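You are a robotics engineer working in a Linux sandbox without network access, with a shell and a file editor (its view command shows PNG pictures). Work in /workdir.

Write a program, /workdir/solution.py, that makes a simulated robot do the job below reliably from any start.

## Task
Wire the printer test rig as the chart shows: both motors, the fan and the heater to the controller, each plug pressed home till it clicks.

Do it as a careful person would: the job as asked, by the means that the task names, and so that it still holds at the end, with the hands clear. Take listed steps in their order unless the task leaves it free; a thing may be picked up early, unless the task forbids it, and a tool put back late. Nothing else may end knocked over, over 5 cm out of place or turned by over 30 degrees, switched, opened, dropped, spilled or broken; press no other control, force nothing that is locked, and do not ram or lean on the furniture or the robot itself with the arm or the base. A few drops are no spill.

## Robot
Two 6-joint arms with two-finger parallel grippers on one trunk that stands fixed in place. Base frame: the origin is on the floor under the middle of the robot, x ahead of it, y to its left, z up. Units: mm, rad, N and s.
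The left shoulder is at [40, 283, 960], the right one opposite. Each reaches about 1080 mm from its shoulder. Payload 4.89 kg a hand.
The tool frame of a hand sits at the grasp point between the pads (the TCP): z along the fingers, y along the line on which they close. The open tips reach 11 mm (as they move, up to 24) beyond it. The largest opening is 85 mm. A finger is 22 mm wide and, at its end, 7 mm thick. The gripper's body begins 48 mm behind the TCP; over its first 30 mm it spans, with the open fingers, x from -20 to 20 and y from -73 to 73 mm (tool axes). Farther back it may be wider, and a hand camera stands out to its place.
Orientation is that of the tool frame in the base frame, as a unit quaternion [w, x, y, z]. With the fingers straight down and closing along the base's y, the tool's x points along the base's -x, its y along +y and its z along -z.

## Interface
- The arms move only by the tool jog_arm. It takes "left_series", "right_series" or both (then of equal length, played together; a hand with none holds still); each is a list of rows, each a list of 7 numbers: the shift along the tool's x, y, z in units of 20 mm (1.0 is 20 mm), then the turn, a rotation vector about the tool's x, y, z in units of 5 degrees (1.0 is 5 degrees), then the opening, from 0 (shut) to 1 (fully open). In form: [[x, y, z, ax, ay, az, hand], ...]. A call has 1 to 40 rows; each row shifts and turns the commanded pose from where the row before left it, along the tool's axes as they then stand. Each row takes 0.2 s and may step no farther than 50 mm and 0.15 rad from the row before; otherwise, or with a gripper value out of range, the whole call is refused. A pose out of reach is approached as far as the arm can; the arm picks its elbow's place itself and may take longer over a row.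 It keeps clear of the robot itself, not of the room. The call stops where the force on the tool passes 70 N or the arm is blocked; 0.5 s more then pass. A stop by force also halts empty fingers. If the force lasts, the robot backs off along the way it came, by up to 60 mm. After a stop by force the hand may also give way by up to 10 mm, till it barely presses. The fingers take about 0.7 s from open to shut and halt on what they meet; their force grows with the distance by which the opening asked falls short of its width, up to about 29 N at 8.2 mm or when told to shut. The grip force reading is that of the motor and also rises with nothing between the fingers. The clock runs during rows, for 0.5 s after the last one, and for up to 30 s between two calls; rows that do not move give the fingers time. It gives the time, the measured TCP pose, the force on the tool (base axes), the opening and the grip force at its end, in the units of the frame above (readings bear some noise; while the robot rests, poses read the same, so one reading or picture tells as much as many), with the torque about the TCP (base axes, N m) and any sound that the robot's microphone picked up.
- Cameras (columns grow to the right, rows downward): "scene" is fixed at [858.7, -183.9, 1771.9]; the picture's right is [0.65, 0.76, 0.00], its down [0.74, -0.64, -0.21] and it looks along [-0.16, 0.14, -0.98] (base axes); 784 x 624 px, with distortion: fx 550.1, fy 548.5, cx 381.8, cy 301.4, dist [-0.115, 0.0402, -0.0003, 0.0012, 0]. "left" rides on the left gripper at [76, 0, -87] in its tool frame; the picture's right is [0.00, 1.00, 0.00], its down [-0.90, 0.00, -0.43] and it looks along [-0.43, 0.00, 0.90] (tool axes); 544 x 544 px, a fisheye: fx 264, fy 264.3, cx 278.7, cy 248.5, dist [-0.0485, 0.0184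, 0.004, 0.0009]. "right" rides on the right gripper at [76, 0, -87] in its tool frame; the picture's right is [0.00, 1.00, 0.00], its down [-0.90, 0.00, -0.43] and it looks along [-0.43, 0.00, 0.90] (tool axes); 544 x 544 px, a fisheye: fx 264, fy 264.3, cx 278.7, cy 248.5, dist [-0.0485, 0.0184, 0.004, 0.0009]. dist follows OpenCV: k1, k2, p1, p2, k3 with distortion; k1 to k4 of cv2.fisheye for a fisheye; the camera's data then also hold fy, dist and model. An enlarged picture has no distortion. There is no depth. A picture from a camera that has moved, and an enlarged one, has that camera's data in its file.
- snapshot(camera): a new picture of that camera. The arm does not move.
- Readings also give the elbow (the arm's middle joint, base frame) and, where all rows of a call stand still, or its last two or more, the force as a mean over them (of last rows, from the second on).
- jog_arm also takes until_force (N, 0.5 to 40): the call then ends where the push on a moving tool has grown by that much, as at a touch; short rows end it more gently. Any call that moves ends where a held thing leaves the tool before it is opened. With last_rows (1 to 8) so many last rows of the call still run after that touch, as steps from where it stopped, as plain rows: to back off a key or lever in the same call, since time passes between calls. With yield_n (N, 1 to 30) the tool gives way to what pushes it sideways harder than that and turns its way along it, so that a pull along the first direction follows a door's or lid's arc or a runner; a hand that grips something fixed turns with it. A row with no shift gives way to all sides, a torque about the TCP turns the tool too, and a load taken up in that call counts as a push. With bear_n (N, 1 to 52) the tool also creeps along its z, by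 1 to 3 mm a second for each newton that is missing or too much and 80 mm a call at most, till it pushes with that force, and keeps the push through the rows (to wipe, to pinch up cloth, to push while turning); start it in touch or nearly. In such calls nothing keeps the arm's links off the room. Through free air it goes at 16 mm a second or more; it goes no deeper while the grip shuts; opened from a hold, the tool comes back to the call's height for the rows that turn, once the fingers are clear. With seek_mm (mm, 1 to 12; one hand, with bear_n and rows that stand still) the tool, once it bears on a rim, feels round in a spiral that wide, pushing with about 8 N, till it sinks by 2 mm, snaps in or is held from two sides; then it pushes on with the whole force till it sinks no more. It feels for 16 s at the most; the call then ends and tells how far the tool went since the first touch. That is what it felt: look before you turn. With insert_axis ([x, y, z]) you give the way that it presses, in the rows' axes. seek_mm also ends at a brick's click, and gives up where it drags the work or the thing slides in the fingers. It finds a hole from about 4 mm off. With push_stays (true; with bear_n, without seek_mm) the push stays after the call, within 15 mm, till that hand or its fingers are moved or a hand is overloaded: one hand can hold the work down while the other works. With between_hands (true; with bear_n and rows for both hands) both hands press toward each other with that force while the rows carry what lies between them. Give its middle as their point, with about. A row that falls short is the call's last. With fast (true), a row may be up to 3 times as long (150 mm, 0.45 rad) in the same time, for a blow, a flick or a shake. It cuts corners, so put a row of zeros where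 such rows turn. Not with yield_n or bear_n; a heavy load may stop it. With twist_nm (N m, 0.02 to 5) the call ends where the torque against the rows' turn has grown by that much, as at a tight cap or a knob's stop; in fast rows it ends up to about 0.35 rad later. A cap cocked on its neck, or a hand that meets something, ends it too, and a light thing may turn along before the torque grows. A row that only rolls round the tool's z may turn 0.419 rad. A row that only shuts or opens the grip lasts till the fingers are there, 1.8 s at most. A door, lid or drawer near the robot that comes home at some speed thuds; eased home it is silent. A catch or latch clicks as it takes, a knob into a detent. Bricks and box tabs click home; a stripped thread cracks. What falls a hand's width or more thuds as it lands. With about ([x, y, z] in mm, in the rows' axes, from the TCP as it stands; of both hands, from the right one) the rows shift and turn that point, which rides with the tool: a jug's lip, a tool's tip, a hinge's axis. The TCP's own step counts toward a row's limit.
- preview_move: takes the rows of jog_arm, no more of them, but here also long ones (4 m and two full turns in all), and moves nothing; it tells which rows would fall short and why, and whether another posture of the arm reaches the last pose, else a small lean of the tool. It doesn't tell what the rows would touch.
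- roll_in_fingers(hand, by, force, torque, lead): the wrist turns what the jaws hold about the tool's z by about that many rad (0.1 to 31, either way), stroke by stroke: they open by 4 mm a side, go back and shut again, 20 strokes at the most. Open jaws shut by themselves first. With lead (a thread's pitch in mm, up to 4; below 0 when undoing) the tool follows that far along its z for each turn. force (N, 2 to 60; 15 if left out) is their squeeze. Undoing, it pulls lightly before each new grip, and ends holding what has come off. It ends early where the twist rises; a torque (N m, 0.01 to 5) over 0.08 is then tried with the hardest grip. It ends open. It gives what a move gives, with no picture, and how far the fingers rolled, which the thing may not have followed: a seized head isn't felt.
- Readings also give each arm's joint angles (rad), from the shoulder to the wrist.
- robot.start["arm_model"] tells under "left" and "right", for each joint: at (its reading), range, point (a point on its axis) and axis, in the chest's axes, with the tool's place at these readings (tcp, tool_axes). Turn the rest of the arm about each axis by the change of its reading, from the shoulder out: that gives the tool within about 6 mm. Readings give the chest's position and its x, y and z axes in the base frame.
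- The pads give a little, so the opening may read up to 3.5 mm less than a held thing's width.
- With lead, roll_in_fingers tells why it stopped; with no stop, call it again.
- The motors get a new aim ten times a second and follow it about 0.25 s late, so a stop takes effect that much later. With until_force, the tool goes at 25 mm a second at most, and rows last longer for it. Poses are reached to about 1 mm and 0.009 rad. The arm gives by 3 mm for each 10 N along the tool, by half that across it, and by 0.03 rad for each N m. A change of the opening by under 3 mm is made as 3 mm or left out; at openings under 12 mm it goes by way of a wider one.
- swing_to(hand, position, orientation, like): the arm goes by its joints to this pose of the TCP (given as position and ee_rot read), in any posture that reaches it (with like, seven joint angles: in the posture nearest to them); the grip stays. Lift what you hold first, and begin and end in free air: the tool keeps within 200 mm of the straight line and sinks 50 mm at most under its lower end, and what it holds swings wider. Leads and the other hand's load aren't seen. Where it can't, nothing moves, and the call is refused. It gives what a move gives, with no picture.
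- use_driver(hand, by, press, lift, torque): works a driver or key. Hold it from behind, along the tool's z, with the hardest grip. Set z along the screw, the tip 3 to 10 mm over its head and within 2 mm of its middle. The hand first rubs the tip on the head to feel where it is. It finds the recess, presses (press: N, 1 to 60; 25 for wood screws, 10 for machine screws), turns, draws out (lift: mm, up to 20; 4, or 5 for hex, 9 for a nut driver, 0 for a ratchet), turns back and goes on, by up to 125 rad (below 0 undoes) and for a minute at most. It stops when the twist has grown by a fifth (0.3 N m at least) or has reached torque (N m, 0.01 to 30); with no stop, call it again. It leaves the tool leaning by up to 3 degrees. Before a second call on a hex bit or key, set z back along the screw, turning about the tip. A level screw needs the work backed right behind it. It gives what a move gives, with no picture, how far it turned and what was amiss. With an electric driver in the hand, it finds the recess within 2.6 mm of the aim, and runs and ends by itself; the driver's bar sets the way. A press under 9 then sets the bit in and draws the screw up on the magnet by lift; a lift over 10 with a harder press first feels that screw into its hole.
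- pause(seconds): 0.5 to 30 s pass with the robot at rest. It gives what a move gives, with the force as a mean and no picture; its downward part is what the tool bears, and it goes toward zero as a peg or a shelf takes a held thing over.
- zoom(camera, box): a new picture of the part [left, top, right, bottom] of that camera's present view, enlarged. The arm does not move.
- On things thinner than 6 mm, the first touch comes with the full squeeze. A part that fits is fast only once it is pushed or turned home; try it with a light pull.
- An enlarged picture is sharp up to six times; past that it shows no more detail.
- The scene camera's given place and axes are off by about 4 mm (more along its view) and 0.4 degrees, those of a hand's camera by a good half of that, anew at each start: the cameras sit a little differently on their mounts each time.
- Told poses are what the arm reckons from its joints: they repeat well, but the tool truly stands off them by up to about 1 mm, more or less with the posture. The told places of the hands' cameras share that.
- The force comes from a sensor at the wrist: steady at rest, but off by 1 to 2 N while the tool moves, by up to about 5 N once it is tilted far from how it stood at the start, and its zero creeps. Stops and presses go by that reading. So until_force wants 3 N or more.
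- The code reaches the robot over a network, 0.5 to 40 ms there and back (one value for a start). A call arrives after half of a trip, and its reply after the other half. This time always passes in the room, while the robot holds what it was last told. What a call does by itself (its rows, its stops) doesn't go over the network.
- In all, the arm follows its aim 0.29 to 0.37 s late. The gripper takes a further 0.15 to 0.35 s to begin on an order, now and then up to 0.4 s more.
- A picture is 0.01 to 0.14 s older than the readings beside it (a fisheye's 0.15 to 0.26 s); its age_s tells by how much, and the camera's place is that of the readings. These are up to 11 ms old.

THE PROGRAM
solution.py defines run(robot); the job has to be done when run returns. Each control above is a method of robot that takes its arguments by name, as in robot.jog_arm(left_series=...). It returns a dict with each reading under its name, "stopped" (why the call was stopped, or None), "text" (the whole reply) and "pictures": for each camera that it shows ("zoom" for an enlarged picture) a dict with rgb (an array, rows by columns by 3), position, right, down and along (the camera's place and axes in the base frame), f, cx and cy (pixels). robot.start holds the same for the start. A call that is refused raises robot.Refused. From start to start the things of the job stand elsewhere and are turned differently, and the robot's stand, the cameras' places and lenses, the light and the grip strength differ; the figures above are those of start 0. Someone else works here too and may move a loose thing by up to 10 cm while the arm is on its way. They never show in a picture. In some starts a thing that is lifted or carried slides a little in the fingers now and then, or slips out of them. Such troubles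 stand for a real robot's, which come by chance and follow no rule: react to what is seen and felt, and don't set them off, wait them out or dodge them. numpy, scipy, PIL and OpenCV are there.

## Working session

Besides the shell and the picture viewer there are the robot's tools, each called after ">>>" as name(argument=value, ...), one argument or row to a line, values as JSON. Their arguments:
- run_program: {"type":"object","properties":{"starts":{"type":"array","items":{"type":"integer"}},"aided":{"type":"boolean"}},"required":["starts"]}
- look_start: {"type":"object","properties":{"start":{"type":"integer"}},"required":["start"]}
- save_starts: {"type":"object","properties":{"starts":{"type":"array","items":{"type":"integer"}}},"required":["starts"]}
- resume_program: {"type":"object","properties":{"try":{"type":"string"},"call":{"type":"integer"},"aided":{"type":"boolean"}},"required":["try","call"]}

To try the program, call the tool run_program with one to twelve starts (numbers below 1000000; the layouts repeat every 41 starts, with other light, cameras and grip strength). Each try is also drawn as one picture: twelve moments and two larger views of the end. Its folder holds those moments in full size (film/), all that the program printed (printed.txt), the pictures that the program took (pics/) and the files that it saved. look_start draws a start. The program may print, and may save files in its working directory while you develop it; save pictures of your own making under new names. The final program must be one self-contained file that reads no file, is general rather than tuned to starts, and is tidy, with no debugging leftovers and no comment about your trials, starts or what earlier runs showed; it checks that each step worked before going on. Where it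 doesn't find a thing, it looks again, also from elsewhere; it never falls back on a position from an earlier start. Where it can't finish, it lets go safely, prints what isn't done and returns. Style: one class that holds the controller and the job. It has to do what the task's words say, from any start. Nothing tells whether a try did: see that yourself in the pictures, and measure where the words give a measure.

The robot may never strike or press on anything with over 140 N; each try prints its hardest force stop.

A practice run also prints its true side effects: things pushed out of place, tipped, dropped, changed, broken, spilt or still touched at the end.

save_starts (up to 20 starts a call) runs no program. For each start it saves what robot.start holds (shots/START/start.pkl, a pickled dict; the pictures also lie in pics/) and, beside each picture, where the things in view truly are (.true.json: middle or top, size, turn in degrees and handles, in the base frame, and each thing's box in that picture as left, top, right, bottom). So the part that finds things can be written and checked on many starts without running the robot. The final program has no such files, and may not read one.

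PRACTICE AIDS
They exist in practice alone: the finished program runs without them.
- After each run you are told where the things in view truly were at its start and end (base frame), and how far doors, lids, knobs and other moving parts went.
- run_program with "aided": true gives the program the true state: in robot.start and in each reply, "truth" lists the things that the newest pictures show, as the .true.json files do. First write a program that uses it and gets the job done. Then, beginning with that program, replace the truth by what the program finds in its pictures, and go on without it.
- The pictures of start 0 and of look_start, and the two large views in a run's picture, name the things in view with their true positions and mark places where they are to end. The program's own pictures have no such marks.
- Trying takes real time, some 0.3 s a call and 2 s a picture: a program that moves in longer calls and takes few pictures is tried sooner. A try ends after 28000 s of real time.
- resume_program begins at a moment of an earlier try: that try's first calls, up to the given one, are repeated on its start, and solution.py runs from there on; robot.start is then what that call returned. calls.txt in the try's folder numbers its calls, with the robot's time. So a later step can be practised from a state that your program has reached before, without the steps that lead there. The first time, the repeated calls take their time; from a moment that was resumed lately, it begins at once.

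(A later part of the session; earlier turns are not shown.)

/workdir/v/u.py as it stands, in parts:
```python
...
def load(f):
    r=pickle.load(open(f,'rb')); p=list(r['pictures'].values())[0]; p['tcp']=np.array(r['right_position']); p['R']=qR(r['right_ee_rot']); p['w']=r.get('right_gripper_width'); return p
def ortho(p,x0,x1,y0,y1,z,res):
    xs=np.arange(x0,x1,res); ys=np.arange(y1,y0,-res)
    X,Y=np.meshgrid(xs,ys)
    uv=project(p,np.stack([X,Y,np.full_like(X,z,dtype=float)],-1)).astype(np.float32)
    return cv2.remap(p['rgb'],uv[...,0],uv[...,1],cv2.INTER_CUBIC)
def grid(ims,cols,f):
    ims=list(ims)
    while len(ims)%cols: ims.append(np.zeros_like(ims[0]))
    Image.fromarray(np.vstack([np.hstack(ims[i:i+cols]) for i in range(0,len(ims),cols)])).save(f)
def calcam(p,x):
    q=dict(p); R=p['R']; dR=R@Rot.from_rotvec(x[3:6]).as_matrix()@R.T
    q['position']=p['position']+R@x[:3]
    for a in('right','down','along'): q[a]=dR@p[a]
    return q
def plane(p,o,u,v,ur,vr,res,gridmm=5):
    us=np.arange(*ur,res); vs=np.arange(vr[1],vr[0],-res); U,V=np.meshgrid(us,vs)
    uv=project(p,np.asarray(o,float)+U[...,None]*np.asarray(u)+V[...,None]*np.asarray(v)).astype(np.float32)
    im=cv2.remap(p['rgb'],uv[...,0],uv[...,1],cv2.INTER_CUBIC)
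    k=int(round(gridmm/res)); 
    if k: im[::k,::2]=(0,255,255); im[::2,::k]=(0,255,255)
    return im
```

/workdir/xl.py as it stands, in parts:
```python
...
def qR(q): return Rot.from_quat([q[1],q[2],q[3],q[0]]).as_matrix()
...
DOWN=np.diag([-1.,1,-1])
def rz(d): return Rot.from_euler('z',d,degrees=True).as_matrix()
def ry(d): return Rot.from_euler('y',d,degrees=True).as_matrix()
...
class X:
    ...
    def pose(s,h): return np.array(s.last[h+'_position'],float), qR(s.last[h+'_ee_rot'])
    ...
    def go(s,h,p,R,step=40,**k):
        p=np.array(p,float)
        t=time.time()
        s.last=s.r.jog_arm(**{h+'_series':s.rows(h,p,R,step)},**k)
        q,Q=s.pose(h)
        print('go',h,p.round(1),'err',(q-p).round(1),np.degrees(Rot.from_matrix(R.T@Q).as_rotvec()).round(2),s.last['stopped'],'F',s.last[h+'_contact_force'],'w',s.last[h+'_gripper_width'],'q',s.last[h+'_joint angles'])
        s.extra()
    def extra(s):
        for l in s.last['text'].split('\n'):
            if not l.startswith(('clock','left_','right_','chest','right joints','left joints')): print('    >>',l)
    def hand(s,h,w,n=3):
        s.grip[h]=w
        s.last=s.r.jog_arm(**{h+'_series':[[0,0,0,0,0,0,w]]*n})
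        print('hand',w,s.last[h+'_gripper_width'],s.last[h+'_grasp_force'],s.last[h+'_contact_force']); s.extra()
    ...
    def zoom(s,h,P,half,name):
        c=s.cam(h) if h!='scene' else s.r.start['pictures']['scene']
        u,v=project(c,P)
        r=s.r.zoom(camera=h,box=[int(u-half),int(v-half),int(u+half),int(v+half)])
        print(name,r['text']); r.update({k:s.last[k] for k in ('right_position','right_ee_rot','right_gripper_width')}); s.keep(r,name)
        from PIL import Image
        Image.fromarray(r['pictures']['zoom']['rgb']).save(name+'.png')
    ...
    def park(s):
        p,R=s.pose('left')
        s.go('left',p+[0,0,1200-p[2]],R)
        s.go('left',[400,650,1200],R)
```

View /workdir/v/a.png

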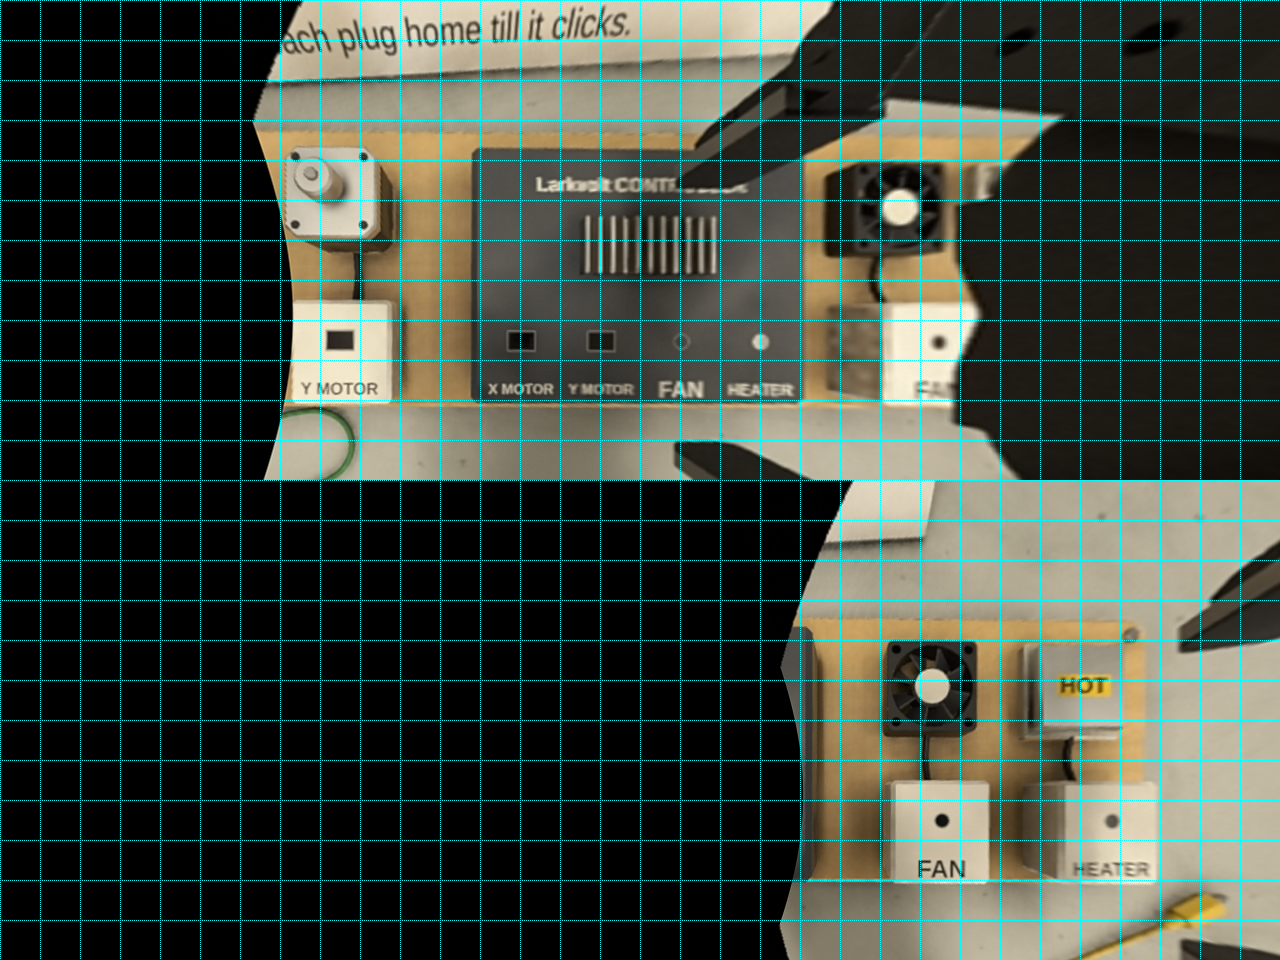

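```bash
cd /workdir; sed -n 24,34p runs/005_start0/calls.txt; python3 - <<'EOF'
import sys; sys.path.insert(0,'v')
from u import *
for s in range(0,20,2):
    st=pickle.load(open(f'shots/{s}/start.pkl','rb')); p=st['pictures']['right']; R=qR(st['right_ee_rot'])
    print(s,(R.T@(p['position']-st['right_position'])).round(1),(R.T@p['along']).round(3),p['f'],p['cx'],p['cy'],p['model'],p['rgb'].shape,st['pictures']['scene']['f'],st['pictures']['scene']['rgb'].shape,st['arm_model']['right']['point'][0])
EOF
cat > v/main.py <<'EOF'
UP=np.array([0,0,1.])
def tool(a,h,th):
    t=np.radians(th); z=np.cos(t)*a-np.sin(t)*h; x=np.sin(t)*a+np.cos(t)*h
    return np.stack([x,np.cross(z,x),z],1)
def run(robot):
    x=X(robot); H='right'; x.grip[H]=0
    R2=tool(-UP,np.array([-1.,0,0]),35); ft=np.array([2.95,-.35,32.8])
    S=np.array([445.1,81.9,780.5])
    def rep(t):
        p,Q=x.pose(H); print(t,'front',(p+Q@ft-S).round(1),'F',x.last[H+'_contact_force'],'w',x.last[H+'_gripper_width'],'t',x.last['clock']); x.extra()
    def mv(d,n,**k):
        p,Q=x.pose(H); x.last=robot.jog_arm(right_series=[[*map(float,Q.T@np.array(d,float)/n/20),0,0,0,0]]*n,**k)
    for off in [(0,-1),(1,-1),(2,-1),(3,-1),(-1,-1),(-2,-1),(-3,-1),(0,1),(0,2),(0,-3),(0,-4)]:
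        for k in range(2):
            p,Q=x.pose(H); mv(S+[*off,16]-Q@ft-p,3)
        rep(f'--{off}')
        mv([0,0,-12],12,until_force=5); rep('  down')
        mv([0,0,12],3)
    for k in range(2):
        p,Q=x.pose(H); mv(S+[3,1,14]-Q@ft-p,3)
    p,Q=x.pose(H)
    x.last=robot.jog_arm(right_series=[[0,0,0,0,0,0,0]]*3,bear_n=22,seek_mm=5,insert_axis=[*map(float,Q.T@-UP)]); rep('seek')
    x.last=robot.pause(seconds=.5); rep('pause')
    for i in range(12):
        mv([0,0,1],1); rep('pull')
EOF
cat xl.py v/main.py > solution.py
```

```text
24 39.1 s pause
25 39.2 s snapshot
26 40.9 s jog_arm
27 41.9 s pause
28 41.9 s zoom
29 42.1 s snapshot
30 43.7 s jog_arm
31 44.8 s jog_arm
32 46.0 s jog_arm
33 46.1 s zoom
34 47.7 s jog_arm
0 [ 75.9  -0.1 -87.1] [-0.43   0.     0.903] 264.0 278.7 248.5 fisheye (544, 544, 3) 550.1 (624, 784, 3) [60.0, -420.0, 0.0]
2 [ 75.7  -0.3 -87.2] [-0.431  0.001  0.902] 264.0 278.7 248.5 fisheye (544, 544, 3) 599.0 (624, 784, 3) [60.0, -420.0, 0.0]
4 [ 75.9   0.3 -87. ] [-0.432 -0.001  0.902] 264.0 278.7 248.5 fisheye (544, 544, 3) 593.6 (624, 784, 3) [60.0, -420.0, 0.0]
6 [ 75.7  -0.1 -87.3] [-0.43   0.001  0.903] 264.0 278.7 248.5 fisheye (544, 544, 3) 602.1 (624, 784, 3) [60.0, -420.0, 0.0]
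8 [ 75.4  -0.1 -87.3] [-0.43   0.     0.902] 264.0 278.7 248.5 fisheye (544, 544, 3) 591.4 (624, 784, 3) [60.0, -420.0, 0.0]
10 [ 75.9  -0.1 -87.1] [-0.431 -0.001  0.902] 264.0 278.7 248.5 fisheye (544, 544, 3) 593.6 (624, 784, 3) [60.0, -420.0, 0.0]
12 [ 75.8   0.  -87. ] [-0.432  0.001  0.902] 264.0 278.7 248.5 fisheye (544, 544, 3) 637.1 (624, 784, 3) [60.0, -420.0, 0.0]
14 [ 75.9  -0.2 -87.2] [-0.429  0.001  0.903] 264.0 278.7 248.5 fisheye (544, 544, 3) 548.9 (624, 784, 3) [60.0, -420.0, 0.0]
16 [ 75.6  -0.1 -87.4] [-0.43  -0.     0.903] 264.0 278.7 248.5 fisheye (544, 544, 3) 769.1 (624, 784, 3) [60.0, -420.0, 0.0]
18 [ 75.6   0.2 -87.2] [-0.43   0.001  0.903] 264.0 278.7 248.5 fisheye (544, 544, 3) 542.3 (624, 784, 3) [60.0, -420.0, 0.0]
```

>>> resume_program(
  try="005_start0",
  call=27,
  aided=true,
)

```text
start 0: the program ran to its end; ended at 133 s after 60 calls; force stops 0; side effects: rig red lead b is still touched; picture: runs/006_start0/film.png
truly, at the start (base frame, mm): red lead middle [513.0, -173.0, 743.0]; red plug middle [400.0, -163.0, 747.0], turned -17.0 degrees; red plug middle [413.0, -121.0, 747.0], turned -8.0 degrees; green lead middle [443.0, -4.0, 743.0]; green plug middle [344.0, -58.0, 747.0], turned 16.0 degrees; green plug middle [330.0, -16.0, 747.0], turned -179.0 degrees; blue lead middle [909.0, -168.0, 742.0]; blue plug middle [1019.0, -149.0, 746.0], turned 159.0 degrees; blue plug middle [1003.0, -108.0, 746.0], turned -154.0 degrees; yellow lead middle [920.0, -49.0, 742.0]; yellow plug middle [1027.0, -19.0, 746.0], turned -137.0 degrees; yellow plug middle [1007.0, 20.0, 746.0], turned -159.0 degrees; wiring chart middle [617.0, 342.0, 873.0], turned 4.0 degrees
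truly, at the end (base frame, mm): red lead middle [484.0, -12.0, 783.0]; red plug middle [396.0, -143.0, 747.0], turned 137.0 degrees; red plug middle [445.0, 82.0, 802.0], turned 0.0 degrees; green lead middle [443.0, -4.0, 743.0]; green plug middle [344.0, -58.0, 747.0], turned 16.0 degrees; green plug middle [330.0, -16.0, 747.0], turned -179.0 degrees; blue lead middle [909.0, -168.0, 742.0]; blue plug middle [1019.0, -149.0, 746.0], turned 159.0 degrees; blue plug middle [1003.0, -108.0, 746.0], turned -154.0 degrees; yellow lead middle [920.0, -49.0, 742.0]; yellow plug middle [1027.0, -19.0, 746.0], turned -137.0 degrees; yellow plug middle [1007.0, 20.0, 746.0], turned -159.0 degrees; wiring chart middle [617.0, 342.0, 873.0], turned 4.0 degrees
5.9 t 84.5
    >> stopped in row 8 (right hand): the force on the tool changed by as much as was asked; the commanded pose now lies on the row's line, as far along as the tool got
--(0, 1) front [ 0.1  0.3 16. ] F [-0.5, 1.9, -0.3] w 15.9 t 88.3
  down front [ 0.1 -0.4 10. ] F [-0.8, 0.9, -0.2] w 15.9 t 90.5
    >> stopped in row 8 (right hand): the force on the tool changed by as much as was asked; the commanded pose now lies on the row's line, as far along as the tool got
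--(0, 2) front [-0.3  2.1 16.3] F [-0.4, 1.9, -0.3] w 15.9 t 94.4
  down front [ 0.   1.6 10.7] F [-0.6, 0.9, 0.5] w 15.9 t 96.9
    >> stopped in row 10 (right hand): the force on the tool changed by as much as was asked; the commanded pose now lies on the row's line, as far along as the tool got
--(0, -3) front [ 0.  -3.  15.8] F [-0.5, 2.3, -0.3] w 15.9 t 100.7
  down front [-0.  -2.4 10.4] F [-1.0, 2.2, -0.1] w 15.9 t 103.3
    >> stopped in row 10 (right hand): the force on the tool changed by as much as was asked; the commanded pose now lies on the row's line, as far along as the tool got
--(0, -4) front [-0.4 -4.5 15.6] F [-0.7, 1.3, -0.3] w 15.9 t 107.2
  down front [-0.3 -4.5 11.7] F [-0.5, 1.7, 0.8] w 15.9 t 109.0
    >> stopped in row 7 (right hand): the force on the tool changed by as much as was asked; the commanded pose now lies on the row's line, as far along as the tool got
seek front [ 0.  -0.2 -1.1] F [0.0, 1.4, 1.6] w 15.9 t 119.8
    >> the right tool went since the first touch: [-4.3, -0.4, -13.6]
    >> heard: snap
    >> stopped in row 3 (right hand): it sank and bears again, or is held from two sides; the commanded pose is now the measured one
pause front [ 0.1 -0.2 -1.1] F [-0.1, 1.3, 0.6] w 15.9 t 120.9
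pull front [ 0.  -0.2 -1.2] F [-0.3, 1.8, -2.4] w 15.9 t 121.8
pull front [ 0.1 -0.2 -1.1] F [-1.2, 2.2, -6.0] w 15.9 t 122.7
pull front [ 0.1 -0.3 -0.9] F [-2.3, 2.4, -8.3] w 15.9 t 123.5
pull front [-0.1 -0.4  0. ] F [-2.7, 2.0, -8.5] w 15.9 t 124.4
pull front [ 0.2 -0.4  0.9] F [-2.8, 2.0, -9.0] w 15.9 t 125.3
pull front [ 0.2 -0.3  1.7] F [-3.2, 1.9, -8.8] w 15.9 t 126.2
pull front [-0.1 -0.1  5.4] F [-3.4, 0.7, -4.2] w 15.9 t 127.1
pull front [-0.  -0.1  6.4] F [-3.5, 0.7, -4.2] w 15.9 t 128.0
pull front [ 0.3 -0.1  9.5] F [-2.7, 0.4, -0.7] w 15.9 t 128.9
    >> heard: pop
pull front [-0.  -0.3  8.8] F [-1.3, 0.9, 2.8] w 15.9 t 130.7
pull front [-0.  -0.3  8.7] F [-1.1, 1.0, 2.7] w 15.9 t 131.6
pull front [ 0.  -0.4  9.7] F [-0.4, 1.5, -0.5] w 15.9 t 133.4
```

```bash
cd /workdir; grep -v ">>" runs/006_start0/printed.txt | head -16 | cut -c1-70
```

```text
--(0, -1) front [ 0.  -0.9 16.4] F [-0.3, 1.7, 0.2] w 15.9 t 44.5
  down front [-0.2 -0.8  8. ] F [-0.4, 1.4, 1.4] w 15.9 t 47.5
--(1, -1) front [ 1.4 -0.8 15.6] F [-0.3, 1.6, -0.3] w 15.9 t 51.3
  down front [ 0.4 -1.   9. ] F [0.1, 2.1, 0.3] w 15.9 t 53.7
--(2, -1) front [ 1.8 -1.1 16.6] F [-0.4, 1.9, 0.1] w 15.9 t 57.6
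  down front [ 1.9 -1.  11.7] F [0.3, 2.2, 0.6] w 15.9 t 59.9
--(3, -1) front [ 3.2 -1.  15.4] F [-0.7, 1.7, 0.1] w 15.9 t 63.8
  down front [ 3.  -1.1 11.9] F [0.3, 1.7, 1.6] w 15.9 t 66.0
--(-1, -1) front [-0.7 -0.8 15.7] F [-0.6, 1.8, -0.3] w 15.9 t 69.8
  down front [-0.3 -0.4  9.4] F [0.2, 1.6, 0.8] w 15.9 t 72.4
--(-2, -1) front [-2.3 -0.5 15.7] F [-0.3, 1.7, -0.3] w 15.9 t 76.2
  down front [-1.8 -0.6 11.7] F [-0.2, 1.6, 0.7] w 15.9 t 78.4
--(-3, -1) front [-3.4 -0.9 16.2] F [-0.8, 1.5, -0.2] w 15.9 t 82.3
  down front [-3.1 -0.5 11.7] F [-0.2, 1.5, 0.7] w 15.9 t 84.5
--(0, 1) front [ 0.1  0.3 16. ] F [-0.5, 1.9, -0.3] w 15.9 t 88.3
  down front [ 0.1 -0.4 10. ] F [-0.8, 0.9, -0.2] w 15.9 t 90.5
```

```bash
cd /workdir
cat > v/main.py <<'EOF'
def run(robot):
    x=X(robot); x.park(); H='right'; x.grip[H]=16/85
    sc=robot.start['pictures']['scene']
    P=np.array([760,-130,1150.]); v=P-sc['position']; v/=np.linalg.norm(v)
    z=np.array([1.,0.3,0]); z-=v*(z@v); z/=np.linalg.norm(z)
    x.go(H,P,DOWN@ry(-45))
    R=np.stack([-v,np.cross(z,v*-1),z],1)
    R=R@rz(180)
    x.go(H,P,R); robot.pause(seconds=.6); x.last=robot.pause(seconds=.5)
    x.zoom('scene',P-z*110,150,'k0')
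    x.hand(H,34/85); x.zoom('scene',P-z*40,75,'k1'); x.hand(H,16/85)
    R=R@rz(90)
    x.go(H,P,R); x.last=robot.pause(seconds=.6)
    x.zoom('scene',P-z*110,150,'k2')
EOF
cat xl.py v/main.py > solution.py
```

```text
(no output)
```

>>> run_program(
  starts=[0],
  aided=true,
)

```text
start 0: the program ran to its end; ended at 19 s after 13 calls; force stops 0; side effects: none; picture: runs/007_start0/film.png
truly, at the start (base frame, mm): red lead middle [513.0, -173.0, 743.0]; red plug middle [400.0, -163.0, 747.0], turned -17.0 degrees; red plug middle [413.0, -121.0, 747.0], turned -8.0 degrees; green lead middle [443.0, -4.0, 743.0]; green plug middle [344.0, -58.0, 747.0], turned 16.0 degrees; green plug middle [330.0, -16.0, 747.0], turned -179.0 degrees; blue lead middle [909.0, -168.0, 742.0]; blue plug middle [1019.0, -149.0, 746.0], turned 159.0 degrees; blue plug middle [1003.0, -108.0, 746.0], turned -154.0 degrees; yellow lead middle [920.0, -49.0, 742.0]; yellow plug middle [1027.0, -19.0, 746.0], turned -137.0 degrees; yellow plug middle [1007.0, 20.0, 746.0], turned -159.0 degrees; wiring chart middle [617.0, 342.0, 873.0], turned 4.0 degrees
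truly, at the end (base frame, mm): red lead middle [513.0, -173.0, 743.0]; red plug middle [400.0, -163.0, 747.0], turned -17.0 degrees; red plug middle [413.0, -121.0, 747.0], turned -8.0 degrees; green lead middle [443.0, -4.0, 743.0]; green plug middle [344.0, -58.0, 747.0], turned 16.0 degrees; green plug middle [330.0, -16.0, 747.0], turned -179.0 degrees; blue lead middle [909.0, -168.0, 742.0]; blue plug middle [1019.0, -149.0, 746.0], turned 159.0 degrees; blue plug middle [1003.0, -108.0, 746.0], turned -154.0 degrees; yellow lead middle [920.0, -49.0, 742.0]; yellow plug middle [1027.0, -19.0, 746.0], turned -137.0 degrees; yellow plug middle [1007.0, 20.0, 746.0], turned -159.0 degrees
go left [ 622.4  203.  1200. ] err [ 0.   0.1 -0.4] [-0.   -0.11 -0.  ] None F [-0.2, -0.1, -0.4] w 85.2 q [0.145, 0.241, 0.0, 1.154, 1.395, 1.571, 0.143]
go left [ 400.  650. 1200.] err [-1.1 -0.9  0.7] [ 0.11 -0.11 -0.  ] None F [0.4, -0.5, 0.0] w 85.2 q [-0.93, -0.236, 0.0, 1.628, 1.391, 1.567, -0.93]
go right [ 760. -130. 1150.] err [-1.  -0.5  0.6] [-0.02 -0.03  0.26] None F [-0.7, 1.7, -0.3] w 16.5 q [0.278, 0.332, 0.0, 1.522, 2.62, 1.766, 0.202]
go right [ 760. -130. 1150.] err [ 0.9  0.6 -0.7] [-0.11  0.25 -0.33] None F [-0.2, 2.7, 0.1] w 16.5 q [0.171, 0.473, 0.0, 1.813, 3.728, 1.431, 0.106]
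k0 2.02 times; it has an f, cx and cy of its own
hand 0.4 34.5 0.1 [-0.3, 2.8, 0.1]
k1 4.15 times; it has an f, cx and cy of its own
hand 0.18823529411764706 16.5 0.1 [-0.1, 2.7, 0.2]
go right [ 760. -130. 1150.] err [-0.3 -0.7 -1. ] [-0.13  0.05 -0.03] None F [0.1, 2.7, 0.2] w 16.5 q [0.169, 0.473, 0.0, 1.819, 3.738, 1.435, 1.681]
k2 2.02 times; it has an f, cx and cy of its own
```

```bash
cd /workdir; python3 - <<'EOF'
import sys,glob; sys.path.insert(0,'v')
from u import *
d=sorted(glob.glob('runs/*'))[-1]
ims=[]
for n,ax in(('k0',1),('k1',1),('k2',0)):
    p=load(f'{d}/{n}.pkl'); ims.append(plane(p,p['tcp'],p['R'][:,2],p['R'][:,ax],(-300,40),(-80,120),.4,20))
grid(ims,2,'v/a.png')
EOF
```

```text
(no output)
```

View /workdir/v/a.png

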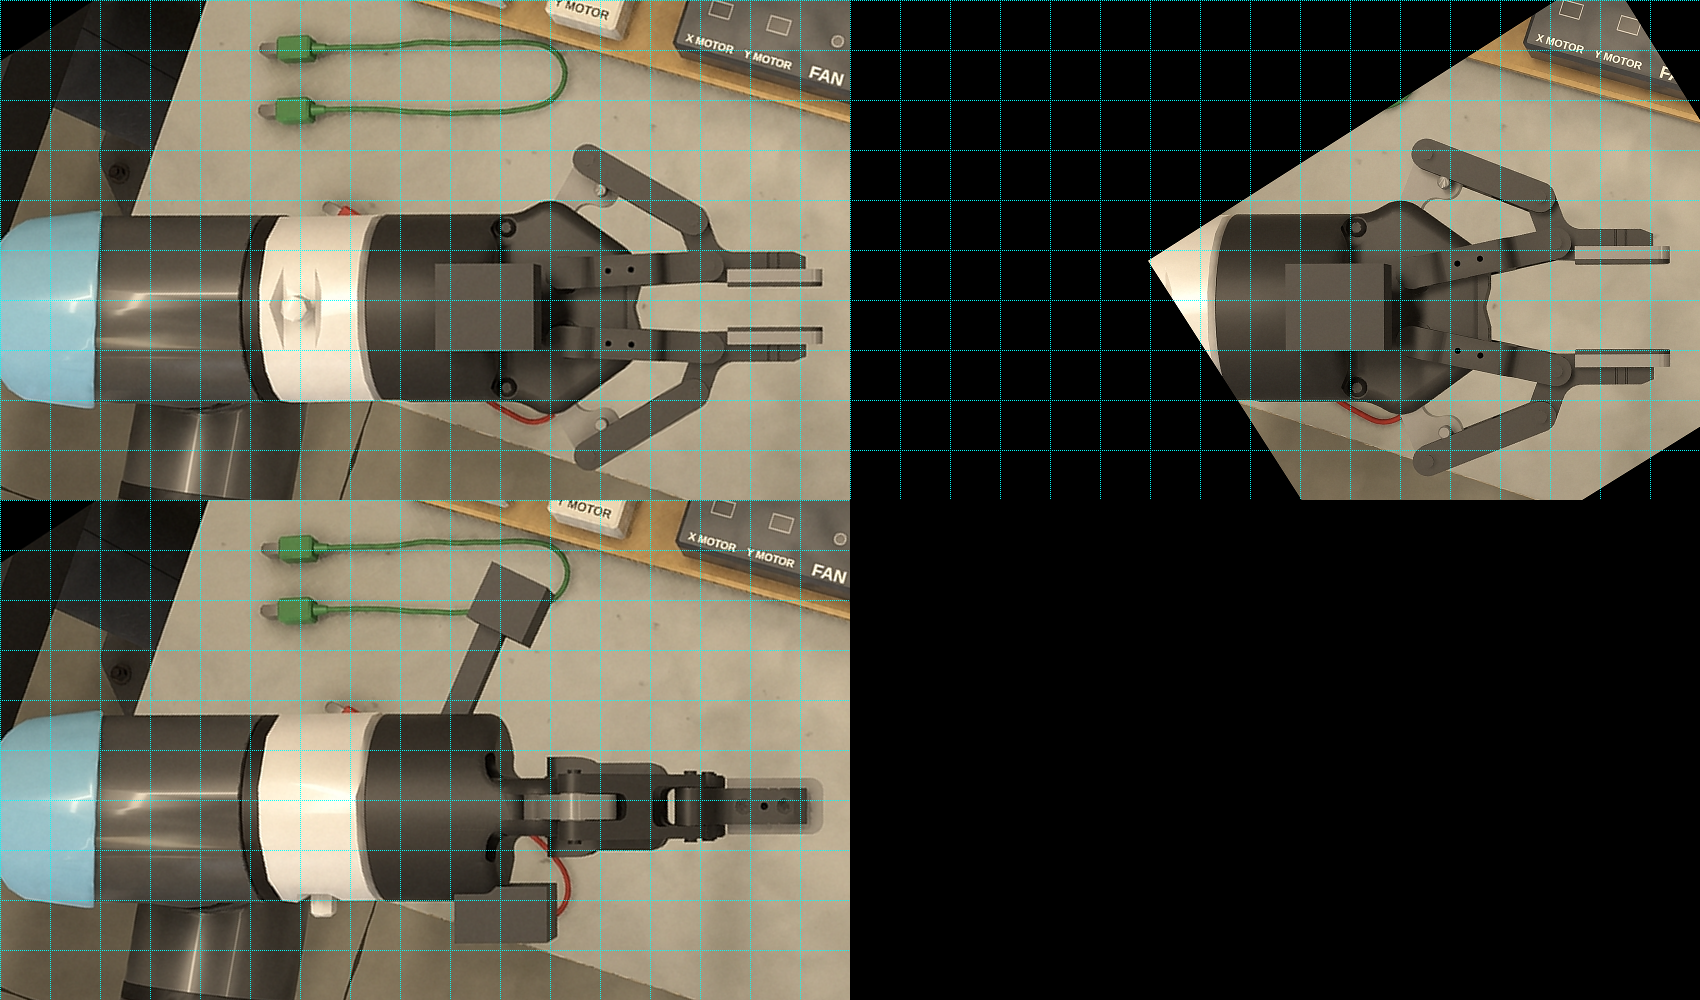

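```bash
cd /workdir; python3 - <<'EOF'
import sys,json; sys.path.insert(0,'v')
from u import *
import rig
C={}
for s in range(20):
    st=pickle.load(open(f'shots/{s}/start.pkl','rb'))
    for cam in('scene','right'):
        p=st['pictures'][cam]; t=json.load(open(f'shots/{s}/pics/000_{cam}.true.json'))['things']
        pl=[x for x in t if 'plug' in x['name']]
        if not pl: continue
        m=np.mean([x['centre'] for x in pl],0)
        o=ortho(p,m[0]-200,m[0]+200,m[1]-40,m[1]+60,740,4).reshape(-1,3); o=o[o.sum(1)>200]
        w=np.median(o,0)
        C.setdefault('table',[]).append(w)
        for x in pl:
            c=x['centre']; o=ortho(p,c[0]-14,c[0]+14,c[1]-14,c[1]+14,750,1.5).reshape(-1,3)/w
            ch=(o.max(1)-o.min(1)); k=np.argsort(ch)[-30:]
            C.setdefault(x['name'],[]).append(np.median(o[k],0))
for s,(cx,cy) in {0:(682,82),2:(630,70),3:(638,64),6:(676,68),7:(690,168),9:(626,84),14:(678,80)}.items():
    p=pickle.load(open(f'shots/{s}/start.pkl','rb'))['pictures']['scene']
    w=np.median(ortho(p,cx-200,cx+200,cy-200,cy-80,740,4).reshape(-1,3),0)
    C.setdefault('wood',[]).append(np.median(ortho(p,cx+185,cx+200,cy,cy+90,750,2).reshape(-1,3),0)/w)
for k,v in C.items():
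    v=np.array(v,np.float32); hsv=cv2.cvtColor(v[None],cv2.COLOR_RGB2HSV)[0]
    if k=='red plug': hsv[:,0]=(hsv[:,0]+180)%360-180
    print(k,len(v),'H',np.percentile(hsv[:,0],[0,10,50,90,100]).round(),'S',np.percentile(hsv[:,1],[0,10,50,90,100]).round(2),'V',np.percentile(hsv[:,2],[0,10,50,90,100]).round(2))
EOF
```

```text
table 40 H [32. 34. 38. 49. 64.] S [0.09 0.13 0.18 0.24 0.28] V [148.  160.6 187.  206.3 224. ]
red plug 80 H [-173.    2.    3.    4.    5.] S [0.   0.52 0.6  0.66 1.  ] V [0.   0.9  0.97 1.03 1.15]
green plug 80 H [117. 122. 124. 187. 346.] S [0.09 0.32 0.37 0.41 1.  ] V [0.01 0.02 0.78 0.85 1.65]
blue plug 80 H [ 19. 220. 221. 223. 348.] S [0.04 0.15 0.51 0.58 0.63] V [0.19 0.61 0.9  0.98 1.14]
yellow plug 80 H [ 15.  37.  46.  50. 261.] S [0.08 0.21 0.62 0.67 0.69] V [0.05 0.26 1.18 1.26 1.39]
wood 7 H [36. 36. 36. 37. 37.] S [0.38 0.38 0.39 0.41 0.41] V [0.96 0.96 0.97 1.01 1.02]
```

```bash
cd /workdir
mkdir -p src; cat > src/a_head.py <<'EOF'
"""Wires the printer test rig with the right arm, guided by its hand camera.

Each plug is gripped on the bench from behind at a slant, stood upright over its socket
and pressed in till it clicks. Units are mm, rad and N; a pose is a 4x4 matrix.

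Rig frame: origin on the controller's top in the middle of the socket row, x along the row
toward the heater, y toward the chart, z up.
Plug frame: origin in the middle of the body's front face, z toward the tip, x along the
long side of a flat nose.
"""
import itertools

import cv2
import numpy as np
from scipy.ndimage import map_coordinates
from scipy.optimize import least_squares
from scipy.spatial.transform import Rotation

UP = np.array([0.0, 0.0, 1.0])

# The arm and its hand.
UPPER_ARM, FOREARM, SIDE_STEP, WRIST_LINK, HAND_LENGTH = 425.0, 392.0, 134.0, 100.0, 242.0
FULL_OPENING, PAD_REACH, PAD_HALF_WIDTH = 85.0, 24.0, 11.0
PICK_OPENING = 30.0

# The rig, in its own frame. The chart's rows run in the order of DEVICES.
BENCH_HEIGHT, RIG_HEIGHT = 740.0, 40.0
DEVICES = {
    "X motor": {"kind": "flat", "controller": -60.0, "device": -235.0},
    "Y motor": {"kind": "flat", "controller": -20.0, "device": -150.0},
    "fan": {"kind": "round", "controller": 20.0, "device": 150.0},
    "heater": {"kind": "round", "controller": 60.0, "device": 235.0},
}
SOCKETS = [(device, end) for device in DEVICES for end in ("controller", "device")]
RIG_BOXES = [
    ((-287, -42, -40), (287, 122, -29)),
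    ((-84, -31, -40), (84, 96, 0)),
    ((-36, 30, 0), (36, 64, 12)),
    *(((x - 25, -31, -40), (x + 25, 21, 0)) for x in (-235, -150, 150, 235)),
    *(((x - 24, 48, -40), (x + 24, 100, 32)) for x in (-235, -150)),
    *(((x - 27, 46, -40), (x + 27, 102, 2)) for x in (150, 235)),
]
HOT_LABEL = [(x, y, z) for x in (212, 258) for y in (58, 90) for z in (-22, 2)]
CHART_FOOT, CHART_SLOPE, CHART_TOP = 140.0, 0.48, 240.0

# The plugs: half sizes of the body, and lengths along the axis.
PLUGS = {
    "flat": {"half": (7.5, 8.0), "body": 24.0, "nose": 13.0},
    "round": {"half": (6.0, 6.9), "body": 24.5, "nose": 9.5},
}
# Hue range in degrees and least saturation, once the bench is made grey.
COLOURS = {
    "red": (-22, 18, 0.36),
    "green": (85, 165, 0.2),
    "blue": (205, 245, 0.27),
    "yellow": (41.5, 66, 0.45),
}


def unit(vector):
    return np.asarray(vector, float) / np.linalg.norm(vector)


def pose_of(position=(0, 0, 0), turn=(0, 0, 0)):
    """A pose from a position and a rotation vector or matrix."""
    pose = np.eye(4)
    pose[:3, :3] = turn if np.ndim(turn) == 2 else Rotation.from_rotvec(turn).as_matrix()
    pose[:3, 3] = position
    return pose


def pose_along(position, z_axis, x_hint):
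    """A pose with the given z axis whose x axis lies nearest to the hint."""
    z = unit(z_axis)
    y = unit(np.cross(z, x_hint))
    return pose_of(position, np.stack([np.cross(y, z), y, z], axis=1))


def shifted(pose, shift):
    return pose_of(shift) @ pose


def apply(pose, points):
    return np.asarray(points, float) @ pose[:3, :3].T + pose[:3, 3]


def difference(start, end):
    """Shift and rotation vector from one pose to another, in the first one's axes."""
    step = np.linalg.inv(start) @ end
    return np.r_[step[:3, 3], Rotation.from_matrix(step[:3, :3]).as_rotvec()]


def heading(angle):
    return np.array([np.cos(angle), np.sin(angle), 0.0])


def project(view, points):
    """Pixels of base frame points. A view is a picture's dict with the camera's pose added."""
    x, y, z = np.moveaxis(apply(np.linalg.inv(view["pose"]), points), -1, 0)
    if view.get("model") == "fisheye":
        radius = np.maximum(np.hypot(x, y), 1e-9)
        angle = np.arctan2(radius, z)
        scale = angle * np.polyval([*view["dist"][::-1], 1], angle ** 2) / radius
        u, v = x * scale, y * scale
    else:
        u, v = x / np.maximum(z, 1.0), y / np.maximum(z, 1.0)
        if view.get("model") == "radial":
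            k1, k2, p1, p2, k3 = view["dist"]
            r2 = np.minimum(u * u + v * v, 2.0)
            gain = np.polyval([k3, k2, k1, 1], r2)
            u, v = (u * gain + 2 * p1 * u * v + p2 * (r2 + 2 * u * u),
                    v * gain + 2 * p2 * u * v + p1 * (r2 + 2 * v * v))
    return np.stack([view["cx"] + view["f"] * u, view["cy"] + view.get("fy", view["f"]) * v], -1)


def plane_grid(half_x, half_y, step):
    """Points of the plane z = 0 round the origin; rows run along y, columns along x."""
    x, y = (np.arange(-round(half / step), round(half / step) + 1) * step
            for half in (half_x, half_y))
    return np.stack([*np.meshgrid(x, y), np.zeros((len(y), len(x)))], -1)


def rectify(view, points, image=None):
    """What the view shows at a grid of base frame points."""
    pixels = project(view, points).astype(np.float32)
    source = view["rgb"] if image is None else image
    return cv2.remap(source, pixels[..., 0], pixels[..., 1], cv2.INTER_LINEAR)


def colour_mask(view, colour):
    """1 where the view shows the colour of that lead."""
    low, high, least = COLOURS[colour]
    rgb = cv2.GaussianBlur(view["rgb"].astype(np.float32), (0, 0), 0.8) / view["white"]
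    hue, saturation, value = cv2.split(cv2.cvtColor(rgb.astype(np.float32), cv2.COLOR_RGB2HSV))
    mask = ((hue - low) % 360 < high - low) & (saturation > least) & (saturation * value > 0.05)
    return mask.astype(np.float32)


def ring(radius, z, count=16):
    angles = np.arange(count) * 2 * np.pi / count
    return np.stack([radius * np.sin(angles), radius * np.cos(angles), np.full(count, z)], 1)


def plug_parts(kind):
    """Corners of a plug's coloured convex parts: body, strain relief and a stub of cord."""
    (high, wide), back = PLUGS[kind]["half"], -PLUGS[kind]["body"]
    if kind == "flat":
        edge = 1.2
        body = np.array([(sx * (high - cx), sy * (wide - cy), z + sz * cz)
                         for sx in (-1, 1) for sy in (-1, 1) for z, sz in ((0, -1), (back, 1))
                         for cx, cy, cz in edge * (1 - np.eye(3))])
    else:
        body = np.vstack([ring(wide, 0, 6), ring(wide, back + 1.3, 6), ring(wide - 1.3, back, 6)])
    relief = np.vstack([ring(3.9, back), ring(2.7, back - 9.6)])
    return body, relief, np.vstack([ring(2.0, back - 9), ring(3.0, back - 16)])


def plug_outline(view, pose, parts):
    """Points of the plug frame on the outline that the view should show, with their normals."""
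    pixels = [project(view, apply(pose, part)).astype(np.float32) for part in parts]
    orders = [cv2.convexHull(corners, returnPoints=False)[:, 0] for corners in pixels]
    points, normals = [], []
    for index in (0, 1):
        others = [pixels[k][orders[k]] for k in range(3) if k != index]
        for a, b in zip(orders[index], np.roll(orders[index], -1)):
            start, end = parts[index][a], parts[index][b]
            along = pixels[index][b] - pixels[index][a]
            count = max(1, int(np.linalg.norm(end - start) / 1.2))
            for share in (np.arange(count) + 0.5) / count:
                at = tuple(map(float, pixels[index][a] + share * along))
                if all(cv2.pointPolygonTest(hull, at, True) < -3 for hull in others):
                    points.append(start + share * (end - start))
                    normals.append(unit([along[1], -along[0]]))
    return np.array(points).reshape(-1, 3), np.array(normals).reshape(-1, 2)


def edges_near(view, mask, pixels, normals, reach):
    """Distance along each normal to the nearest place where the mask ends; NaN for none."""
    steps = np.arange(-np.ceil(reach) - 4, np.ceil(reach) + 4.1, 0.5)
    lines = pixels[:, None] + steps[:, None] * normals[:, None]
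    where = [lines[..., 1], lines[..., 0]]
    inside = map_coordinates(mask, where, order=1) > 0.5
    ends = inside[:, :-1] & ~inside[:, 1:] & (abs(steps[:-1]) <= reach)
    ends &= ((lines > 2) & (lines < np.array(mask.shape[::-1]) - 3)).all(-1)[:, 1:]
    nearest = np.where(ends, abs(steps[:-1]), np.inf).argmin(1)
    colours = np.stack([map_coordinates(view["smooth"][..., c], where, order=1) for c in range(3)])
    change = np.linalg.norm(np.diff(colours, axis=2), axis=0) ** 4 + 1e-9
    change *= abs(np.arange(len(steps) - 1) - nearest[:, None]) <= 5
    found = change @ (steps[:-1] + 0.25) / change.sum(1)
    return np.where(ends.any(1), found, np.nan)


def fit_plug(views, colour, kind, guess, spread):
    """Fits a plug's outline to the views; gives the pose and the share of outline matched.

    spread tells how far each of the six parts of the pose may lie from the guess.
    """
    parts, pose, matched = plug_parts(kind), guess, 0.0
    masks = [colour_mask(view, colour) for view in views]
    for reach in (5, 4, 3, 2, 1.5, 1, 0.8, 0.8):
        rows, gaps, total = [], [], 0
        for view, mask in zip(views, masks):
            points, normals = plug_outline(view, pose, parts)
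            scale = view["f"] / np.linalg.norm(pose[:3, 3] - view["pose"][:3, 3])
            pixels = project(view, apply(pose, points))
            gap = edges_near(view, mask, pixels, normals, reach * scale) / scale
            nudged = [project(view, apply(pose @ pose_of(d[:3], d[3:]), points))
                      for d in np.eye(6) * 1e-3]
            slopes = ((np.array(nudged) - pixels) * normals).sum(-1).T / (1e-3 * scale)
            rows.append(slopes[np.isfinite(gap)])
            gaps.append(gap[np.isfinite(gap)])
            total += len(points)
        rows, gaps = np.vstack(rows), np.concatenate(gaps)
        if len(gaps) < 12:
            return guess, 0.0
        step, prior = np.zeros(6), np.diag(1 / np.asarray(spread, float) ** 2)
        for _ in range(4):
            weights = 1 / ((0.3 * reach) ** 2 + (gaps - rows @ step) ** 2) / 3
            step = np.linalg.solve((rows.T * weights) @ rows + prior,
                                   (rows.T * weights) @ gaps - prior @ difference(guess, pose))
        pose = pose @ pose_of(step[:3], step[3:])
        matched = np.sum(abs(gaps - rows @ step) < 0.45) / total
    return pose, matched
EOF
cat > v/tv.py <<'EOF'
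import sys; sys.path.insert(0,'/workdir/v'); sys.path.insert(0,'/workdir/src')
import u, pickle, time
from a_head import *
def V(f,x=None,white=(175,165,140)):
    p=u.load(f)
    if x is not None: p=u.calcam(p,x)
    p['pose']=pose_of(p['position'],np.stack([p['right'],p['down'],p['along']],1)); p['white']=np.array(white,float)
    p['smooth']=cv2.GaussianBlur(p['rgb'].astype(np.float32),(0,0),1.0); p['tool']=pose_of(p['tcp'],p['R'])
    return p
def draw(v,pose,kind,half=130):
    im=v['rgb'].copy(); pts,n=plug_outline(v,pose,plug_parts(kind))
    for a in project(v,apply(pose,pts)): cv2.circle(im,tuple(int(round(t)) for t in a),1,(0,255,255),-1)
    t=project(v,apply(pose,[0,0,PLUGS[kind]['nose']])); cv2.circle(im,tuple(int(round(k)) for k in t),2,(255,0,255),-1)
    c=project(v,apply(pose,[0,0,-10])); return cv2.resize(cv2.getRectSubPix(im,(2*half,2*half),tuple(map(float,c))),(380,380))
if __name__=='__main__':
    x=pickle.load(open('v/cal0.pkl','rb')); ims=[]; np.set_printoptions(precision=2,suppress=True)
    for names,col,kind,c,ang in ((['r18','r19','r20','r23'],'red','flat',[402,-117,747],163),(['b24','b25','b26','b27'],'blue','round',[1014,-103,746],24)):
        vs=[V(f'runs/004_start0/{n}.pkl',x) for n in names]
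        g=pose_along(c,heading(np.radians(ang)),UP)
        for v in vs:
            t=time.time(); P,m=fit_plug([v],col,kind,g,[8,8,8,.3,.3,.3]); print(P[:3,3],P[:3,2],P[:3,0],round(m,2),round(time.time()-t,2)); ims.append(draw(v,P,kind))
    for n in ['g0','g1','g2','g3','g4','g5_6','g5_-6']:
        v=V(f'runs/005_start0/{n}.pkl',x)
        G=pose_of([2.95,-.35,32.8],[0,np.radians(35),0])
        g=v['tool']@G if n!='g0' else shifted(v['tool']@G,[0,0,-41])
        P,m=fit_plug([v],'red','flat',g,[4,4,4,.1,.2,.1]); d=difference(g,P); print(n,d[:3],np.degrees(d[3:]),round(m,2))
        if n in('g1','g3','g4','g5_-6'): ims.append(draw(v,P,'flat',230))
    u.grid(ims,4,'v/a.png')
EOF
python3 v/tv.py
```

```text
[ 404.21 -118.08  742.11] [-0.94  0.31 -0.14] [-0.12  0.07  0.99] 0.96 0.04
[ 402.13 -117.72  747.13] [-0.96  0.28 -0.02] [-0.02 -0.    1.  ] 0.96 0.03
[ 402.74 -116.11  746.34] [-0.95  0.3  -0.02] [-0.01  0.01  1.  ] 0.98 0.04
[ 402.38 -117.95  746.63] [-0.96  0.29  0.01] [ 0.   -0.03  1.  ] 0.97 0.04
[1014.08 -103.83  747.46] [ 0.93  0.34 -0.12] [0.1  0.06 0.99] 0.99 0.04
[1011.9  -105.52  746.51] [ 0.92  0.38 -0.08] [0.08 0.02 1.  ] 1.0 0.05
[1012.18 -103.99  746.86] [ 0.95  0.29 -0.13] [0.12 0.04 0.99] 1.0 0.05
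[1012.85 -105.31  746.56] [ 0.91  0.4  -0.08] [0.07 0.02 1.  ] 1.0 0.05
g0 [-1.31 -1.39 -0.81] [-0.05  1.16 -0.91] 0.91
g1 [-0.47 -0.67 -0.9 ] [-0.5   1.78 -2.7 ] 0.77
g2 [-0.17  0.34 -1.22] [-3.26 -1.09  0.33] 0.52
g3 [ 2.25  0.86 -5.08] [  1.49 -22.59  -6.83] 0.67
g4 [-1.63  0.84 -0.54] [-2.82  0.1  -3.34] 0.51
g5_6 [-1.51  0.59 -0.61] [-2.87  0.72 -2.45] 0.54
g5_-6 [-1.36  0.17 -1.16] [2.68 1.24 3.87] 0.48
```

View /workdir/v/a.png

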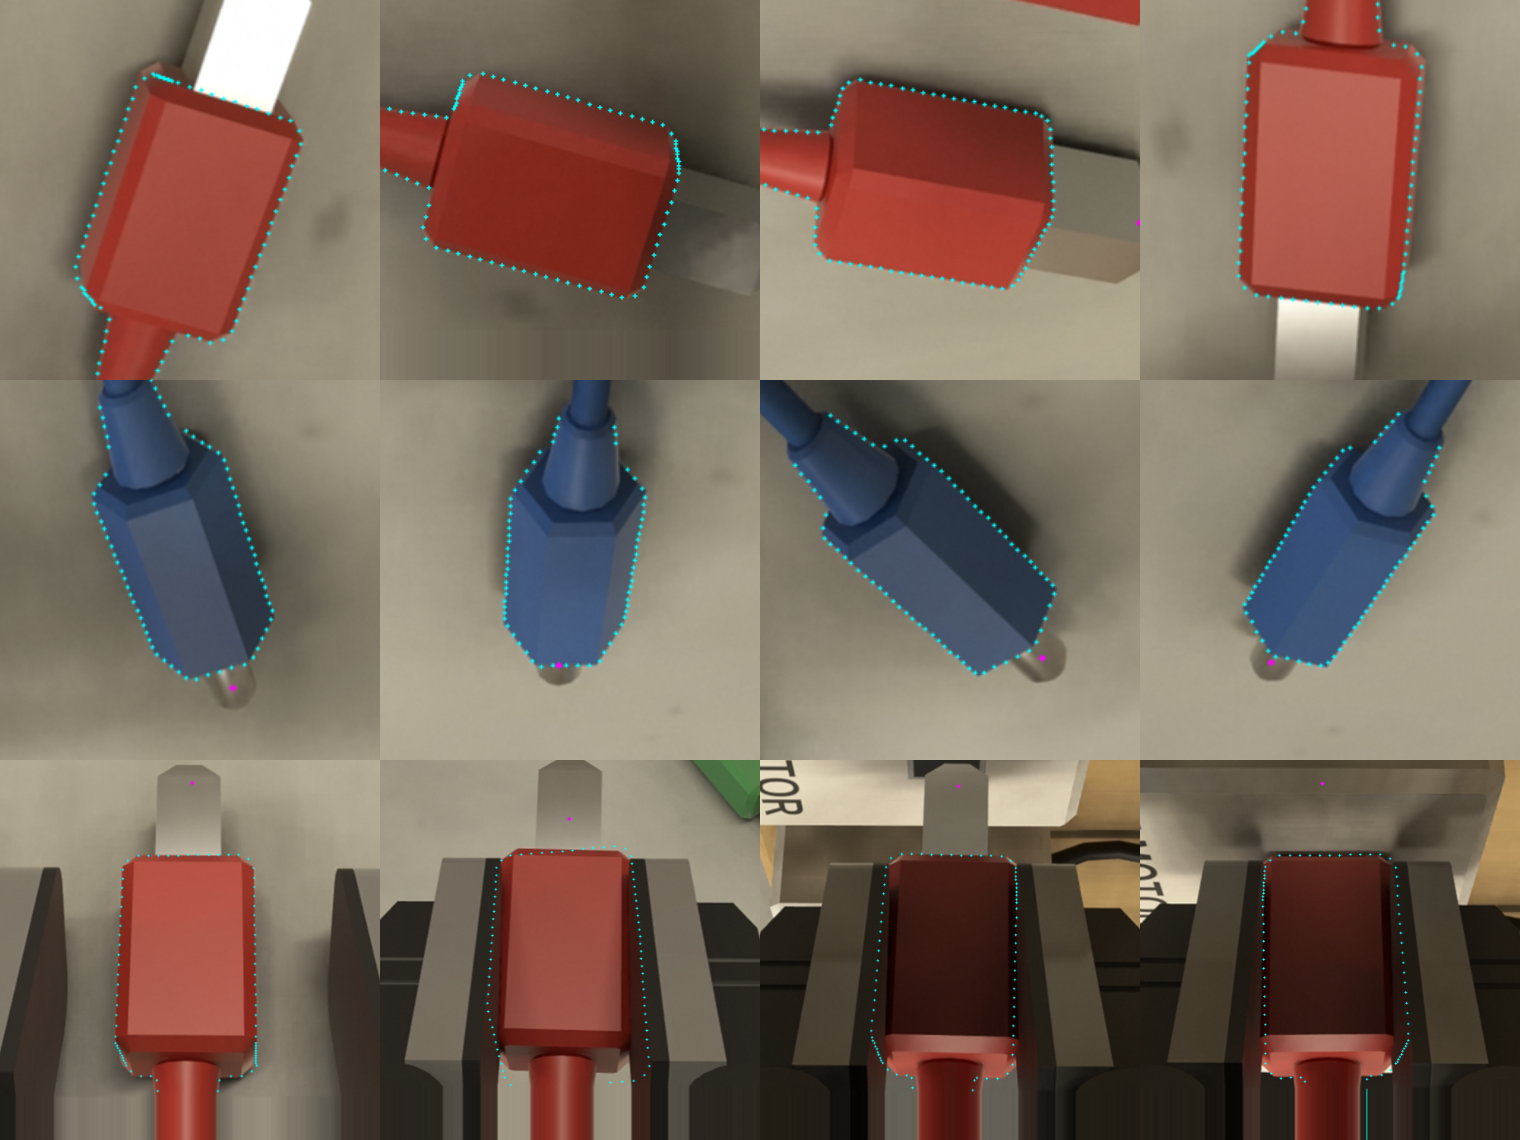

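```bash
cd /workdir; cat > v/t2.py <<'EOF'
from tv import *
x=pickle.load(open('v/cal0.pkl','rb')); ims=[]
def pl(v,P,off,ax):
    o=apply(P,off); return u.plane(v,o,P[:3,2],P[:3,ax],(-36,16),(-10,10),.07,0)
def ticks(im):
    for k in range(-36,16):
        j=int(round((k+36)/.07)); im[:12 if k%5 else 30,j]=(0,255,255)
    for k in range(-9,10):
        i=int(round((10-k)/.07)); im[i,:12 if k%5 else 30]=(0,255,255); im[i,-12 if k%5 else -30:]=(0,255,255)
    return im
g=pose_along([402,-117,747.3],heading(np.radians(163)),UP)
for n,off,ax in(('r23',[7.5,0,0],1),('r19',[5.7,0,0],1),('r20',[0,8,0],0),('r20',[0,4,0],0)):
    v=V(f'runs/004_start0/{n}.pkl',x); P,m=fit_plug([v],'red','flat',g,[.3,8,8,.3,.005,.005]); ims.append(ticks(pl(v,P,off,ax))); print(m,P[:3,1])
g=pose_along([1013,-104,746],heading(np.radians(24)),UP)
for n,off,ax in(('b24',[6,0,0],1),('b24',[0,0,0],1)):
    v=V(f'runs/004_start0/{n}.pkl',x); P,m=fit_plug([v],'blue','round',g,[.3,8,8,.3,.005,.005]); ims.append(ticks(pl(v,P,off,ax))); print(m)
u.grid(ims,2,'v/a.png')
EOF
python3 v/t2.py
```

```text
0.9111111111111111 [0.29065851 0.95682027 0.00355022]
0.9444444444444444 [2.73719521e-01 9.61809517e-01 2.77993697e-04]
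0.9772727272727273 [ 2.78131696e-01  9.60542921e-01 -2.39729443e-04]
0.9772727272727273 [ 2.78131696e-01  9.60542921e-01 -2.39729443e-04]
0.8767123287671232
0.8767123287671232
```

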